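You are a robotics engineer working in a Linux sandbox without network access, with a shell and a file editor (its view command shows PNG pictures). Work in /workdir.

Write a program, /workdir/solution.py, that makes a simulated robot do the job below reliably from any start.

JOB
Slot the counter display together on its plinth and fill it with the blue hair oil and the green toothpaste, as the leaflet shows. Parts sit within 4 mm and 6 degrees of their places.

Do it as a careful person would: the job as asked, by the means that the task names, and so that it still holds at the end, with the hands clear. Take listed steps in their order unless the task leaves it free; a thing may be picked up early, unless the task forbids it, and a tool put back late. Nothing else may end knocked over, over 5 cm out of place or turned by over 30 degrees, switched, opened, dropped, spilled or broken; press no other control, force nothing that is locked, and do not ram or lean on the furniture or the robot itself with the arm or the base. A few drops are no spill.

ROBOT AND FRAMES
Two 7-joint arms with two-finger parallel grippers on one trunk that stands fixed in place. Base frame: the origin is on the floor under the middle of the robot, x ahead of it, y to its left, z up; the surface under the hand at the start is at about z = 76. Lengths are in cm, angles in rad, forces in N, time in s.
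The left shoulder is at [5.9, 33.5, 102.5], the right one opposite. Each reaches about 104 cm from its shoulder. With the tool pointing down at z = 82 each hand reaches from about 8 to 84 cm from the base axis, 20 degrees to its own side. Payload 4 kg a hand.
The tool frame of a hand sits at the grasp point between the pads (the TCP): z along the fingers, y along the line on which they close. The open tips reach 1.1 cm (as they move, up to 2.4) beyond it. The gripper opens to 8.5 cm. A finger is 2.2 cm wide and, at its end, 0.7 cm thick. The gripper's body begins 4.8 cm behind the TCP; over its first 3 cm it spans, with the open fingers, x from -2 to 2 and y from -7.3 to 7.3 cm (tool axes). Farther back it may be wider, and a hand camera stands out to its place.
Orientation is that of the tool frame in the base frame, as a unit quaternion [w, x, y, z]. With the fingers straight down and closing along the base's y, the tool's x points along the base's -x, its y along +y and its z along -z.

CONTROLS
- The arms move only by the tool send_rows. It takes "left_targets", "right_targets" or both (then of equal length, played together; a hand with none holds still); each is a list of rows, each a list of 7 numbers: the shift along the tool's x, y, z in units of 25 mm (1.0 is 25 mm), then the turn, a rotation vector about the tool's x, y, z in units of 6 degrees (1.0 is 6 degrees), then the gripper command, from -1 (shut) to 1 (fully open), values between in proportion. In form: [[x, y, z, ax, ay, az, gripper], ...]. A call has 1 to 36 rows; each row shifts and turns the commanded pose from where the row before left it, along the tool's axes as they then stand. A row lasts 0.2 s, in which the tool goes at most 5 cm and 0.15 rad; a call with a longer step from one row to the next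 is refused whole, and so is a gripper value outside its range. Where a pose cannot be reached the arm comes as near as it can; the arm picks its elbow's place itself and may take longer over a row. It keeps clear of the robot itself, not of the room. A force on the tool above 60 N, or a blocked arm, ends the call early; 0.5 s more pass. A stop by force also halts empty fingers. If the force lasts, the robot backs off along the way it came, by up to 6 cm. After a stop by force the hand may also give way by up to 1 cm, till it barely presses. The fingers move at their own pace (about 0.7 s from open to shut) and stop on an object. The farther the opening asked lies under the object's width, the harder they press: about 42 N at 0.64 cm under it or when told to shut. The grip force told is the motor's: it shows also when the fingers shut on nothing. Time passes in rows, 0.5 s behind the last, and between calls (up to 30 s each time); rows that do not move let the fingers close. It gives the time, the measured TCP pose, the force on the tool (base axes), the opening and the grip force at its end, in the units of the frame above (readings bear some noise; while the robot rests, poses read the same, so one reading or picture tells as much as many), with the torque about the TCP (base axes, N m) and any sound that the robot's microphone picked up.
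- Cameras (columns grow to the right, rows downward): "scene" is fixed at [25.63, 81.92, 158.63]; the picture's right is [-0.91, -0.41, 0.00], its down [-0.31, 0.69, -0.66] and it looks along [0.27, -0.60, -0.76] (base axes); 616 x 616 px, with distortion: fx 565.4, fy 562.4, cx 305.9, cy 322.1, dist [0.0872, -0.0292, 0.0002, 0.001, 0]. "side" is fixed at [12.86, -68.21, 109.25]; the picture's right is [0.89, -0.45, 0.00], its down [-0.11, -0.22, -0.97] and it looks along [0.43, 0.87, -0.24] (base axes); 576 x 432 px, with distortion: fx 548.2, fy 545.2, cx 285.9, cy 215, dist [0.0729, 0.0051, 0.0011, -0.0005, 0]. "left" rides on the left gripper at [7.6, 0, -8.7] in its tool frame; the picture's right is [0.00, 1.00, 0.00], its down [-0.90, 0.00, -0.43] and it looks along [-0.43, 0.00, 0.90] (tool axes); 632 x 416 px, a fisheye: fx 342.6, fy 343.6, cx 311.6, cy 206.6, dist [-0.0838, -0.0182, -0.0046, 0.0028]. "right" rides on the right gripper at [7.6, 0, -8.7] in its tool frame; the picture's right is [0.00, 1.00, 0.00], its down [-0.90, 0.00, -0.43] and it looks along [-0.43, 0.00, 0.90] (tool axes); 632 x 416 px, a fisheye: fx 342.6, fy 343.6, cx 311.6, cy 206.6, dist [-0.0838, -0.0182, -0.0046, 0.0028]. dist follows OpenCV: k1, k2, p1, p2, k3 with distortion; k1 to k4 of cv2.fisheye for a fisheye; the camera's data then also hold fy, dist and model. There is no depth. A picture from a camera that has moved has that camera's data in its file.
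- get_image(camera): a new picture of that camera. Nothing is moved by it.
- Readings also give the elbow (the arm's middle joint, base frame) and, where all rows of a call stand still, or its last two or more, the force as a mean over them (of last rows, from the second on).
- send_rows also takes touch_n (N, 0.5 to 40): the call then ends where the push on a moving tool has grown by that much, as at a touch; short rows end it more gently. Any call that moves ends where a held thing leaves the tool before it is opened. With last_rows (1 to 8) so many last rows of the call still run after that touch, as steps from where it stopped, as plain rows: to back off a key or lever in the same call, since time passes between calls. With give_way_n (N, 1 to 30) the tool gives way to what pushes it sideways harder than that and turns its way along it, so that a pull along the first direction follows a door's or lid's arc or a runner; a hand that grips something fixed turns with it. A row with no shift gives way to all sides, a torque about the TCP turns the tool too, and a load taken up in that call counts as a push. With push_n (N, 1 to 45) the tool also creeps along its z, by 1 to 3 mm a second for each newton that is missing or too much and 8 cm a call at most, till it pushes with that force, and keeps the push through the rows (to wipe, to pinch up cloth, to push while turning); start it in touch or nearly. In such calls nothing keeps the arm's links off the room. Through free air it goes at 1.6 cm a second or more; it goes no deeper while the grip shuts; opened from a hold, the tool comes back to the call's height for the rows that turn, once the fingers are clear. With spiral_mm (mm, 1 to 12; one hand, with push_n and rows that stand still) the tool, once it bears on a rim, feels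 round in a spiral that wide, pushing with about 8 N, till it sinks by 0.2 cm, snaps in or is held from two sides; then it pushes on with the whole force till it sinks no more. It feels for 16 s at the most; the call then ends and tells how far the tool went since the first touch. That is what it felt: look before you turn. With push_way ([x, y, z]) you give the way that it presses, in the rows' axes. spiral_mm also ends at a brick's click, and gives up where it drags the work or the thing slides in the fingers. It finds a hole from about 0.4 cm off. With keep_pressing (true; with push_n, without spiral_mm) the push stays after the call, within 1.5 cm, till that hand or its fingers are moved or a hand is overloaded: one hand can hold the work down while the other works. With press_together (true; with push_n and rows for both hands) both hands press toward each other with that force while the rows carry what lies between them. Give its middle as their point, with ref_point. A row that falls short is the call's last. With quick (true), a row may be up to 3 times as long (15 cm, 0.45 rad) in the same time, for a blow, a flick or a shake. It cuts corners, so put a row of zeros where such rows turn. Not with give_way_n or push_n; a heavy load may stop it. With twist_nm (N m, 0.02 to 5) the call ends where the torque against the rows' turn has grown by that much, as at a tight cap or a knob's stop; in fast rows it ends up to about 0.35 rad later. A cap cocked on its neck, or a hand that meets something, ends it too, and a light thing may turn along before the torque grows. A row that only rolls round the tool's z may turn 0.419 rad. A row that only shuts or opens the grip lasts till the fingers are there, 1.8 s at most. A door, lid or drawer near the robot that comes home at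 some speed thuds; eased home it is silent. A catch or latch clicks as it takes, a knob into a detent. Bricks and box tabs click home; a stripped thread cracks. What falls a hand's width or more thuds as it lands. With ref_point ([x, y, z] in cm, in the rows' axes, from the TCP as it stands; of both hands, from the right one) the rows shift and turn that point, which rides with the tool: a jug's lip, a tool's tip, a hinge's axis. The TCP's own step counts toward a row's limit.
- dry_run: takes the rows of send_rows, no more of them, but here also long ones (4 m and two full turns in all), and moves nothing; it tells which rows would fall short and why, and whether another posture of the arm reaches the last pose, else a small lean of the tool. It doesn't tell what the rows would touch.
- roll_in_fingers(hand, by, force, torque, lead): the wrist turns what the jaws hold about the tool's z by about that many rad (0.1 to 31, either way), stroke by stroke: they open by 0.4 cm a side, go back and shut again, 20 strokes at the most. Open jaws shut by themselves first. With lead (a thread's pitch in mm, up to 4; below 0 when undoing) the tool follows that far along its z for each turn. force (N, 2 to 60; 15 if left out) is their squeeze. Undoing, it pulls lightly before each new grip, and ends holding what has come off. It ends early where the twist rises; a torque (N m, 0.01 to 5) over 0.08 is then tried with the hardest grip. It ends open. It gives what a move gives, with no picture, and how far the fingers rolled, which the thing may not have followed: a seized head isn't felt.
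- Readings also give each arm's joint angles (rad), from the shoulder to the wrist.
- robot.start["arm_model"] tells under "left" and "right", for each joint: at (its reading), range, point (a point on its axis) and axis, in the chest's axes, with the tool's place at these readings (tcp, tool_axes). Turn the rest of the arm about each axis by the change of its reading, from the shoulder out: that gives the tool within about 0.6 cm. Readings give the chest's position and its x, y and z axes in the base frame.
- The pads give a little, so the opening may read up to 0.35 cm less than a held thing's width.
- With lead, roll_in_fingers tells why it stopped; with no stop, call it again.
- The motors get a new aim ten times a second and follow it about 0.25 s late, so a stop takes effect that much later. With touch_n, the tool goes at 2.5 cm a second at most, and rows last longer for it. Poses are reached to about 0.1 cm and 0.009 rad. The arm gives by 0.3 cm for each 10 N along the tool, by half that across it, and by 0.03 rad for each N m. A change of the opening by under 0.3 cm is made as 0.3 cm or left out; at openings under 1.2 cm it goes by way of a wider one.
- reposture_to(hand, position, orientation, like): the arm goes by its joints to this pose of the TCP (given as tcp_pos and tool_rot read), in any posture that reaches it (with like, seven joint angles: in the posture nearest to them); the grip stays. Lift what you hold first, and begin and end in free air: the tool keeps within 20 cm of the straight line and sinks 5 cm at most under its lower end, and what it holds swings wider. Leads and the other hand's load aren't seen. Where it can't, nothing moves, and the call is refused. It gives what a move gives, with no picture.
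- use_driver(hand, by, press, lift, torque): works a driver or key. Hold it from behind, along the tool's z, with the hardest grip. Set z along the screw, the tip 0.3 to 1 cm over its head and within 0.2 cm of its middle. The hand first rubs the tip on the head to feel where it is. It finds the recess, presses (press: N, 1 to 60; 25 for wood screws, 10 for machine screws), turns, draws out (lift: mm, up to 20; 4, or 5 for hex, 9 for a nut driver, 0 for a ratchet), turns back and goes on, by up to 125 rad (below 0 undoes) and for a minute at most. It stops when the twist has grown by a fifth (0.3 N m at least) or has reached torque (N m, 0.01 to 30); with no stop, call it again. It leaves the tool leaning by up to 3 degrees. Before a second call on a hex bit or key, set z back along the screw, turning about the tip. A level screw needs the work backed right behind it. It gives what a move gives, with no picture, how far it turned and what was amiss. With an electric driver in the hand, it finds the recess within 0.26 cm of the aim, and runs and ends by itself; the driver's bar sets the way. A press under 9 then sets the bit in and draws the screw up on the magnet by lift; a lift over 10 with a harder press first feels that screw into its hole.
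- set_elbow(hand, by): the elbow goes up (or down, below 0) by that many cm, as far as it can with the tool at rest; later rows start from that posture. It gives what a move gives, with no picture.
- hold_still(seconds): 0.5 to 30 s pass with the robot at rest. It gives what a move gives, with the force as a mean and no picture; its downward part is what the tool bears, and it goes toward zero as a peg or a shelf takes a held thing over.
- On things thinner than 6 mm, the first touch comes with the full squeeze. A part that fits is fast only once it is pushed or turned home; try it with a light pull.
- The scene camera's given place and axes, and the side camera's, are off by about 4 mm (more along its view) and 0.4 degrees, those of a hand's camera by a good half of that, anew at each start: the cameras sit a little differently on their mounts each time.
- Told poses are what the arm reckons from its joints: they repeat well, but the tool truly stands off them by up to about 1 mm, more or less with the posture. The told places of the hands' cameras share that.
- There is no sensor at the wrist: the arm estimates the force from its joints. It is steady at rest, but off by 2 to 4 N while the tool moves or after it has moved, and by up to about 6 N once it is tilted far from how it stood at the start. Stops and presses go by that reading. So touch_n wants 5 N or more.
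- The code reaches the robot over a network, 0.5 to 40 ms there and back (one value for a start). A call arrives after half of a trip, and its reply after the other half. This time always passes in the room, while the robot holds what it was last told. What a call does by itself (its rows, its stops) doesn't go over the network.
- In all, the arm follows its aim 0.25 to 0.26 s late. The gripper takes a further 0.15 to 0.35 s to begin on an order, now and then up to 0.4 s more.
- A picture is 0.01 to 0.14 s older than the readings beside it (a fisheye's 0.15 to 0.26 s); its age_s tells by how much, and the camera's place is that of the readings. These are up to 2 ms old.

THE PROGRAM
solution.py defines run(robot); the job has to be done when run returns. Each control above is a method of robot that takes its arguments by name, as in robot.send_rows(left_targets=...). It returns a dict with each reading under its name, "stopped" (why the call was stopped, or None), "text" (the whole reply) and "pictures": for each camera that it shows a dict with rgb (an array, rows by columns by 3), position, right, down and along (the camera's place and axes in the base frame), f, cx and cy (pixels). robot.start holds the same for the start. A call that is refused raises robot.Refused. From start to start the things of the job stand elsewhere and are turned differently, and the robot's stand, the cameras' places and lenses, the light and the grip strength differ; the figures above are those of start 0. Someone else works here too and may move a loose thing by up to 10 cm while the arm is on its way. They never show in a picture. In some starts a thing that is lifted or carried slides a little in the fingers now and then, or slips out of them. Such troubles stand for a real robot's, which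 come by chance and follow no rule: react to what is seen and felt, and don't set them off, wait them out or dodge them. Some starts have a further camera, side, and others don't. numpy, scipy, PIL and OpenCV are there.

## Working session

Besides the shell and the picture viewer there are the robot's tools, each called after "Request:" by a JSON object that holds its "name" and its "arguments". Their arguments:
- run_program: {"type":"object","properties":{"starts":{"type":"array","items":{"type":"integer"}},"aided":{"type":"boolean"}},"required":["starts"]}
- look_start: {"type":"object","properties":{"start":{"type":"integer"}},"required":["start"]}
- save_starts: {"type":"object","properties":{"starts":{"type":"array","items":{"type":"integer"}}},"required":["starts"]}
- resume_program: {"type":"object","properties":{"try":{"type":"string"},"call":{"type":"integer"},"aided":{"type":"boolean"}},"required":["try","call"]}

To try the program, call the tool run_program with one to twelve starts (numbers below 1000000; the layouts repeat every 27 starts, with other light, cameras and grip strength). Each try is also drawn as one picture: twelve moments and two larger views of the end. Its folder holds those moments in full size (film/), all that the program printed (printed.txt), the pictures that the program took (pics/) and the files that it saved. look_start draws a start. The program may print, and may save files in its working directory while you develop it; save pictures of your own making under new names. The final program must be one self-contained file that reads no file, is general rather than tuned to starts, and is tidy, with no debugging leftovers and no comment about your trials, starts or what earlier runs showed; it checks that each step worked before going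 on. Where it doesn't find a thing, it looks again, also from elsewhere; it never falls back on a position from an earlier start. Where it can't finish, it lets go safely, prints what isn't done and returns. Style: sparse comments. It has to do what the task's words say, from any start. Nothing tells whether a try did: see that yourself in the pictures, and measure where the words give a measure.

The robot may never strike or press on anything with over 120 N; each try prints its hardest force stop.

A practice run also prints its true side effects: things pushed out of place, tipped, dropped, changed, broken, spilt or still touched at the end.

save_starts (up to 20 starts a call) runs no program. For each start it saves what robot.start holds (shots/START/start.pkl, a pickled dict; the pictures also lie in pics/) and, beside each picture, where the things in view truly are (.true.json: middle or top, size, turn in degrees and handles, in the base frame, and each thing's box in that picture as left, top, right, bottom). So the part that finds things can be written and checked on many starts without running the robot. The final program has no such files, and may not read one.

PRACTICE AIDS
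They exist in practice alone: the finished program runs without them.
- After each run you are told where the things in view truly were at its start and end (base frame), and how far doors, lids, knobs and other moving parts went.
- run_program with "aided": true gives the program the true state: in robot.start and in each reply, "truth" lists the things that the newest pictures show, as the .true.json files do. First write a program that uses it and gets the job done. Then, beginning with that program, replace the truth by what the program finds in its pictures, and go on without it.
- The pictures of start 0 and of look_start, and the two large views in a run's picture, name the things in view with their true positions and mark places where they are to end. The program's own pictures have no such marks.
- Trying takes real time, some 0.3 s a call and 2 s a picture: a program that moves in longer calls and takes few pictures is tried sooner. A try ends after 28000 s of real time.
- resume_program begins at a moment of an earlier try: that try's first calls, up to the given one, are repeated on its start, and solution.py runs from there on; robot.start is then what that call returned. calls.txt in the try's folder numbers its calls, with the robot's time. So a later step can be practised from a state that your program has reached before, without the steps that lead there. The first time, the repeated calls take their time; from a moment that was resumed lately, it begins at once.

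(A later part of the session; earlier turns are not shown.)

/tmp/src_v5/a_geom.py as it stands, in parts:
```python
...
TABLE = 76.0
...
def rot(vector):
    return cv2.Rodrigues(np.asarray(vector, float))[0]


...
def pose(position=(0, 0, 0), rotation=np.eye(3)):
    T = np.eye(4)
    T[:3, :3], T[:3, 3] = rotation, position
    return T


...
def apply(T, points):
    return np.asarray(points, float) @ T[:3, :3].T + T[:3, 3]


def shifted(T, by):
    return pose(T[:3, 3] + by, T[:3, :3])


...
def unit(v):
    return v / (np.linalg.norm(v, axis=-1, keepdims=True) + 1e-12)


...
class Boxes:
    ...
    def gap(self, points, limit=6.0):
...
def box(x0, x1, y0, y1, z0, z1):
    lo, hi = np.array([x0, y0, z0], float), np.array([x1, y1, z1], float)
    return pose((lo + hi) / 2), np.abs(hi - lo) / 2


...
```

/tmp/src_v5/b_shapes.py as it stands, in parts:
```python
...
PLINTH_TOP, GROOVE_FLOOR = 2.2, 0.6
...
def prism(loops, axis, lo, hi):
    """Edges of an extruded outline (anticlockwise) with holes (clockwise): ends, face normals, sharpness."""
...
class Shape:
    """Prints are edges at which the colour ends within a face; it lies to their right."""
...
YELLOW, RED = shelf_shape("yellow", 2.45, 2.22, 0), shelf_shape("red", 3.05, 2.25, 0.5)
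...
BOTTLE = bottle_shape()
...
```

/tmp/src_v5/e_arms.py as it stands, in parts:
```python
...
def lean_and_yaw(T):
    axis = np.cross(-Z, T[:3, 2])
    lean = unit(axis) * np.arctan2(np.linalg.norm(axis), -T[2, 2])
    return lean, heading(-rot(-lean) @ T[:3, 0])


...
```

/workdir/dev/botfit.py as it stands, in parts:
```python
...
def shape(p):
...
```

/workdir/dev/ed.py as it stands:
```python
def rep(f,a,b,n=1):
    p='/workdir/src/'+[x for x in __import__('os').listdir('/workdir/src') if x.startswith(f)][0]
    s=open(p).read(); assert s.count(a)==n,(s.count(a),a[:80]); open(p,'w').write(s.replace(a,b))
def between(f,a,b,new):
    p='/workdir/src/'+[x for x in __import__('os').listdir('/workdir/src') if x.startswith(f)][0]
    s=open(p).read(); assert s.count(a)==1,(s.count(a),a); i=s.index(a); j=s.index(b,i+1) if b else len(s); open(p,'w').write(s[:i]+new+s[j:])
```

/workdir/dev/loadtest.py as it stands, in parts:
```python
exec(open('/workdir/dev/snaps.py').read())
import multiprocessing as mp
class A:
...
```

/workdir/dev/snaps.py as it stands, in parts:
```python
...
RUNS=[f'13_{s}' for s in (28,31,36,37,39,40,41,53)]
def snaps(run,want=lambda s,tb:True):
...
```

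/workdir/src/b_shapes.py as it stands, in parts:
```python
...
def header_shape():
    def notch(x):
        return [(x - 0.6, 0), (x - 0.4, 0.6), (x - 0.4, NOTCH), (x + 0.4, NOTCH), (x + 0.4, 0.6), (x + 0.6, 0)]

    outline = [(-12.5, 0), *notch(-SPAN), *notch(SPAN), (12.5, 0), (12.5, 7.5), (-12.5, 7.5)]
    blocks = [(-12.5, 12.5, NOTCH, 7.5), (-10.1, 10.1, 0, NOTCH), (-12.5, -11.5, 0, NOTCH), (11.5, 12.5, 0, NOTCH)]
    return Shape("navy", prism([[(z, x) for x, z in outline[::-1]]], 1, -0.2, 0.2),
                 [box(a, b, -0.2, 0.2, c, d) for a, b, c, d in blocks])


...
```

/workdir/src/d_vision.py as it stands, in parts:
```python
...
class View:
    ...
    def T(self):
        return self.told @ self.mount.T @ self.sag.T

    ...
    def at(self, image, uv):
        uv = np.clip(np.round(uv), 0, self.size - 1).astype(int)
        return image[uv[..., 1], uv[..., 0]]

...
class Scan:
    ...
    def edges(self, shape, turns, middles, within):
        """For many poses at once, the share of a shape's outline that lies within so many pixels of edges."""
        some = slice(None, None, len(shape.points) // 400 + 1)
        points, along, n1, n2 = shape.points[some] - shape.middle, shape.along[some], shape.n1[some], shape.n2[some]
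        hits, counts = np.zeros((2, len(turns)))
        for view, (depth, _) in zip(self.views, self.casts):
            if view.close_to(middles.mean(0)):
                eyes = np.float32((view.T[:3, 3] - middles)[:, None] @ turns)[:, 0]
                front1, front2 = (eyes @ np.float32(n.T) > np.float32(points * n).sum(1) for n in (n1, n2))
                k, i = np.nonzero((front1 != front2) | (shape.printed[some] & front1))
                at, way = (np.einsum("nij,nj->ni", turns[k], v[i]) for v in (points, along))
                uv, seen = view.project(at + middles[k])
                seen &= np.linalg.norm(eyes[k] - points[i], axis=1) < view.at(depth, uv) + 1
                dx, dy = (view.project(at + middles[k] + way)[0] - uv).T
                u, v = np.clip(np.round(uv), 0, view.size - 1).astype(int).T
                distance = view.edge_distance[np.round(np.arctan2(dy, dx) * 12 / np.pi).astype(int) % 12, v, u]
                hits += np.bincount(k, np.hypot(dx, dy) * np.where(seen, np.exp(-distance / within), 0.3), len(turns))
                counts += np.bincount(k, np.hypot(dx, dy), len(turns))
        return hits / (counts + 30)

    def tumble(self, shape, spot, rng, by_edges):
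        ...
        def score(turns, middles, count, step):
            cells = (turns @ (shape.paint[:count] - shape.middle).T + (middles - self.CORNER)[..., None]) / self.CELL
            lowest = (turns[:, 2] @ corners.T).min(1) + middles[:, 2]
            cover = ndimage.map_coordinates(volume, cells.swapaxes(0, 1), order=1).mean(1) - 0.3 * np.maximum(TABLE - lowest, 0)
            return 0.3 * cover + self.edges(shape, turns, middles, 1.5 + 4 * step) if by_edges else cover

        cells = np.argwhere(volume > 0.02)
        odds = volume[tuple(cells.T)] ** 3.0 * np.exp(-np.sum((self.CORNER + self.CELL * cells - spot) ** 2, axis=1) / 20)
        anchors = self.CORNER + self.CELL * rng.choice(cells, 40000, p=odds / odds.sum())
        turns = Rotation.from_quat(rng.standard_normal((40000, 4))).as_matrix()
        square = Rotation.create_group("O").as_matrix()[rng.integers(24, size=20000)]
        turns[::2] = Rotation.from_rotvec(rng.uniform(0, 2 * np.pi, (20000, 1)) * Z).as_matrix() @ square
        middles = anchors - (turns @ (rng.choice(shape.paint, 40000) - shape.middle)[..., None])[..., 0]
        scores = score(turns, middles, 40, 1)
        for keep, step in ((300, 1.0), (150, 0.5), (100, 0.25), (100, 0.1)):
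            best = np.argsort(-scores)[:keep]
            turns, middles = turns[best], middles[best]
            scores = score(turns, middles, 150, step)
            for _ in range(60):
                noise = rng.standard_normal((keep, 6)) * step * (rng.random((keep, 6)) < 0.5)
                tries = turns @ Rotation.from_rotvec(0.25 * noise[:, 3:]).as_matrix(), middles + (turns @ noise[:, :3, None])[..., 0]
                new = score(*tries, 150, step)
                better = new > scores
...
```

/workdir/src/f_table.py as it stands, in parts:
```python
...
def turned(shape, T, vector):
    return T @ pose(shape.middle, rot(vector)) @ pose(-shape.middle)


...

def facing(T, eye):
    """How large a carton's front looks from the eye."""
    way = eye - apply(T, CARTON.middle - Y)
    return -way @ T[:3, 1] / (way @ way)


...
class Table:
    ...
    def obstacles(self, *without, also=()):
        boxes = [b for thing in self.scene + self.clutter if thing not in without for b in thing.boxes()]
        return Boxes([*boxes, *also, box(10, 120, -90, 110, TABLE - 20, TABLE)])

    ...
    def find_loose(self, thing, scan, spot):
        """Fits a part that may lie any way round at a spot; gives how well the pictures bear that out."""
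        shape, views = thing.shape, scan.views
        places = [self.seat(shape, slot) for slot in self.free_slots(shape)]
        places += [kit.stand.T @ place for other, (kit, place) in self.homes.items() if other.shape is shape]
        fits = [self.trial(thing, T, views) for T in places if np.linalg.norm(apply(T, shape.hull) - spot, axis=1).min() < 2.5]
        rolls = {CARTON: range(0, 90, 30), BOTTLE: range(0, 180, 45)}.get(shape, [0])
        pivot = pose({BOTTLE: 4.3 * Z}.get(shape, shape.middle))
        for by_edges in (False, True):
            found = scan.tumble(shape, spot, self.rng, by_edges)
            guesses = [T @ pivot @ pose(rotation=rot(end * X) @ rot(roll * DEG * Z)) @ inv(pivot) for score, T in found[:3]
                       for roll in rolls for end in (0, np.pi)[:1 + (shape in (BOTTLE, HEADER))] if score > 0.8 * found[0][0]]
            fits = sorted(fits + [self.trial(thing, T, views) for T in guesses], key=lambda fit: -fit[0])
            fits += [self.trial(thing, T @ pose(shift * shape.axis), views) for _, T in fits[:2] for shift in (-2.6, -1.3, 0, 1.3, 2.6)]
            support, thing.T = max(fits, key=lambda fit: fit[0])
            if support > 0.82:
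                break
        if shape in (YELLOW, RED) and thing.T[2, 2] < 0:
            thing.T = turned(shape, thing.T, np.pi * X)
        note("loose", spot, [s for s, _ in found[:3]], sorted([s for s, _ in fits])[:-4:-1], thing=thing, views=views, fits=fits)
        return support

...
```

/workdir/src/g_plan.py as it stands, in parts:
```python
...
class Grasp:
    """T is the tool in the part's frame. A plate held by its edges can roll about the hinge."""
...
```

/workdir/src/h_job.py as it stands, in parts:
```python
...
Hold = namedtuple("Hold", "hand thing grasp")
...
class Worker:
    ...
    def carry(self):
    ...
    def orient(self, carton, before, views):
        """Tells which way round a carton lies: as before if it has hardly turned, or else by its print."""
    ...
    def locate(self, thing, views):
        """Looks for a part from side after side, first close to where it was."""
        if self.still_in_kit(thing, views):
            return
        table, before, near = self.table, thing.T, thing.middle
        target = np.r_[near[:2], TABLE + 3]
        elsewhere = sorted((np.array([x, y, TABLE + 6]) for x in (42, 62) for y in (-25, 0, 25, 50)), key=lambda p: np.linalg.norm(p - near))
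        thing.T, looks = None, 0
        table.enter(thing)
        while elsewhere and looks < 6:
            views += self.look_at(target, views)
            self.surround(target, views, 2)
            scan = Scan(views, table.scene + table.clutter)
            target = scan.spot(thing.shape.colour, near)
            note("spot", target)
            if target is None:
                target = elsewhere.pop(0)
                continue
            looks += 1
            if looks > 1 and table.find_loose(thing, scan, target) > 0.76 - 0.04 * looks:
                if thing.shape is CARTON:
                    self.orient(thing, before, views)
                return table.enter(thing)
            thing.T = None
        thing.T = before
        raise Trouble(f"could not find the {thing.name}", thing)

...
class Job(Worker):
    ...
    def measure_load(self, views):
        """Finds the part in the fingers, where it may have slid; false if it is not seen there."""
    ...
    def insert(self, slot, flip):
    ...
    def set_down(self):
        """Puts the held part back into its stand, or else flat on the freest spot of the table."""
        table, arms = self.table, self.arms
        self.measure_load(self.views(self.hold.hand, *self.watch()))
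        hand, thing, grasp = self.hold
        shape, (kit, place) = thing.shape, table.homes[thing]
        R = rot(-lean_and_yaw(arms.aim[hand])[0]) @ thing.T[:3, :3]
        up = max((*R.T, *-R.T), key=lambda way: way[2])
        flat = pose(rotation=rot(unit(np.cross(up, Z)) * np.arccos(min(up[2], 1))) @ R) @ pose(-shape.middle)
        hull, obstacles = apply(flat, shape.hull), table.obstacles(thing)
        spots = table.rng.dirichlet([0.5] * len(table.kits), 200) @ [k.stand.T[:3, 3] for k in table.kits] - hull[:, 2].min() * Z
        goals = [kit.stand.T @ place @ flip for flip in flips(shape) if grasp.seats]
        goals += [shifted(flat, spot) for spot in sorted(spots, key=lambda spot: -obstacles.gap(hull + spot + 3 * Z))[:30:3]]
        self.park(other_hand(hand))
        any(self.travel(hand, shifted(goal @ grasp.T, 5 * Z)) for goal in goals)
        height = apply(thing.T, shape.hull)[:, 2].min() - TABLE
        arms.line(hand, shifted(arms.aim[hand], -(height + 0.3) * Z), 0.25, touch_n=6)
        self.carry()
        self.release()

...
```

```bash
cd /workdir && cat > /tmp/e.py <<'E'
import sys; sys.path.insert(0,'/workdir/dev')
from ed import *
rep('d','''        scores = score(turns, middles, 40, 1)
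''','''        scores = np.concatenate([score(*batch, 40, 1) for batch in zip(np.split(turns, 100), np.split(middles, 100))])
''')
rep('d','len(shape.points) // 400 + 1','(len(shape.points) + shape.sharp.sum()) // 500 + 1')
rep('b','''    return Shape("navy", prism([[(z, x) for x, z in outline[::-1]]], 1, -0.2, 0.2),
                 [box(a, b, -0.2, 0.2, c, d) for a, b, c, d in blocks])
''','''    stripe = [(np.array([s * x, 0.2 * s, z]), np.array([-s * x, 0.2 * s, z]), s * Y, s * Y, True)
              for s in (-1, 1) for x, z in ((12, 6.65), (-12, 7.23))]
    return Shape("navy", prism([[(z, x) for x, z in outline[::-1]]], 1, -0.2, 0.2),
                 [box(a, b, -0.2, 0.2, c, d) for a, b, c, d in blocks], prints=stripe)
''')
rep('f','''def facing(T, eye):''','''def levelled(shape, T):
    """The pose turned about the part's middle till its most upright axis is plumb."""
    up = max((*np.eye(3), *-np.eye(3)), key=lambda axis: T[2, :3] @ axis)
    return turned(shape, T, unit(np.cross(up, T[2, :3])) * np.arccos(min(T[2, :3] @ up, 1)))


def rested(shape, T):
    """The pose of a part that lies nearly flat on the table or the plinth, made exactly so."""
    flat = levelled(shape, T)
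    for level in (TABLE, TABLE + PLINTH_TOP):
        flat = shifted(flat, (level - apply(flat, shape.points)[:, 2].min()) * Z)
        heights = apply(flat, shape.points)[:, 2]
        if np.ptp(heights) < 2.3 and np.abs(heights - apply(T, shape.points)[:, 2]).max() < 0.42:
            return flat
    return shifted(T, max(TABLE - apply(T, shape.points)[:, 2].min(), 0) * Z)


def facing(T, eye):''')
rep('f','''        if shape in (YELLOW, RED) and thing.T[2, 2] < 0:''','''        if shape in (YELLOW, RED) and thing.T[2, 2] < 0:''')
rep('h','''                    self.orient(thing, before, views)
''','''                    self.orient(thing, before, views)
                thing.T = rested(thing.shape, thing.T)
''')
rep('h','''        R = rot(-lean_and_yaw(arms.aim[hand])[0]) @ thing.T[:3, :3]
        up = max((*R.T, *-R.T), key=lambda way: way[2])
        flat = pose(rotation=rot(unit(np.cross(up, Z)) * np.arccos(min(up[2], 1))) @ R) @ pose(-shape.middle)
''','''        flat = levelled(shape, pose(rotation=rot(-lean_and_yaw(arms.aim[hand])[0]) @ thing.T[:3, :3]) @ pose(-shape.middle))
''')
E
python3 /tmp/e.py; cat dev/snaps.py; cat > dev/lifttest.py <<'E'
exec(open('/workdir/dev/loadtest.py').read().split('def one')[0])
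def one(run):
    out=[]
    for s,tb,vs in snaps(run,lambda s,tb: s['why']=='inspect' and len(s['views'])>1):
        th=s['thing']; hand=s['hold'][0]; G=s['hold'][2]['T']
        j=Job.__new__(Job); j.table=tb; j.arms=A(s['now'])
        g=Grasp.__new__(Grasp); vars(g).update(s['hold'][2]); g.hinge=g.hinge*(th.shape is not BOTTLE)
        c=min((t for t in s['truth'] if NAMES.get(t['name']) is th.shape),key=lambda t:np.linalg.norm(t['centre']-th.middle))
        if np.linalg.norm(th.middle-c['centre'])>.25 or tb.obstacles(th).gap(apply(th.T,th.shape.hull))<1.2: continue
        for d in (0,1,1.5,2.5):
            j.hold=Hold(hand,th,g.at(shifted(G,-d*Z))); j.carry()
            log=[]; globals()['note']=lambda *a,**k: log.append(a)
            f=j.measure_load(vs[:1])
            out.append((SN[th.shape],d,log[0][2][0],bool(f),np.linalg.norm(th.middle-c['centre'])))
    return out
if __name__=='__main__':
    R=sum(mp.Pool(2).map(one,RUNS[:6],1),[])
    for sh in SN.values():
        for d in (0,1,1.5,2.5):
            r=[x for x in R if x[:2]==(sh,d)]
            if r: print(sh,d,len(r),'firm',np.percentile([x[2] for x in r],[0,10,50,90,100]).round(2),'notfound',sum(not x[3] for x in r),'err',np.percentile([x[4] for x in r if x[3]] or [0],[50,90,100]).round(2))
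E
OMP_NUM_THREADS=1 timeout 570 python3 dev/lifttest.py
```

```text
exec(open('/workdir/dev/replay.py').read())
RUNS=[f'13_{s}' for s in (28,31,36,37,39,40,41,53)]
def snaps(run,want=lambda s,tb:True):
    calls=loadcalls(run); nows=[]
    for name,_,c in calls:
        if c and 'left_tcp_pos' in c: now=c
        nows.append(now)
    for s in pickle.load(open(f'/tmp/snap/{run}.pkl','rb')):
        tb=Table()
        for t,T in zip(tb.scene,s['T']): t.T=T
        tb.placed={tb.scene[i]:v for i,v in s['placed'].items()}
        s['thing']=s['hold'] and tb.scene[s['hold'][1]]
        if tb.plinth.T is None or not want(s,tb): continue
        mounts={n:Unknown(T,np.repeat([.25,.005],3)) for n,T in s['mounts'].items()}
        vs=[View(cam,calls[i][2]['pictures'][cam],mounts[cam],nows[i]) for i,cam in s['views']]
        s['now']=nows[s['views'][0][0]]; s['mountobj']=mounts
        if isinstance(s['truth'],dict): s['truth']=s['truth']['things']
        yield s,tb,vs
panel 0 11 firm [0.9  0.92 0.97 1.03 1.06] notfound 0 err [0.12 0.14 0.15]
panel 1 11 firm [0.48 0.52 0.59 0.61 0.61] notfound 0 err [0.14 0.15 0.18]
panel 1.5 11 firm [0.45 0.47 0.49 0.54 0.6 ] notfound 0 err [0.14 0.16 0.17]
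panel 2.5 11 firm [0.31 0.32 0.44 0.53 0.56] notfound 0 err [0.14 0.15 0.16]
header 0 5 firm [0.98 1.03 1.12 1.13 1.13] notfound 0 err [0.1  0.2  0.21]
header 1 5 firm [1.01 1.02 1.03 1.08 1.1 ] notfound 0 err [0.59 0.85 0.92]
header 1.5 5 firm [0.95 0.97 1.01 1.06 1.07] notfound 0 err [1.01 1.58 1.58]
header 2.5 5 firm [0.84 0.86 0.98 1.02 1.04] notfound 0 err [1.44 1.85 1.98]
```

```bash
cd /workdir && ls && wc -l src/*.py && cat build.sh
```

```text
build.sh
dev
pics
runs
shots
solution.py
src
start0
tab.py
   141 src/a_geom.py
   146 src/b_shapes.py
    43 src/c_hand.py
   403 src/d_vision.py
   155 src/e_arms.py
   286 src/f_table.py
   188 src/g_plan.py
   584 src/h_job.py
  1946 total
#!/bin/bash
# ./build.sh            final build (note lines stripped)
# ./build.sh dev [DROPS] [SEED]  e.g. ./build.sh dev "dict(side=.5,yellow=1,red=1,toothpaste=.4,hair=.4,header=1)"
cd /workdir
if [ "$1" = dev ]; then cat src/*.py dev/hook.py > solution.py; echo "_DROP=${2:-dict()}; _SEED=${3:-0}" >> solution.py
else cat src/*.py | grep -vE '^ *note\(' > solution.py; fi
python3 -c "import solution" && wc -l solution.py
```

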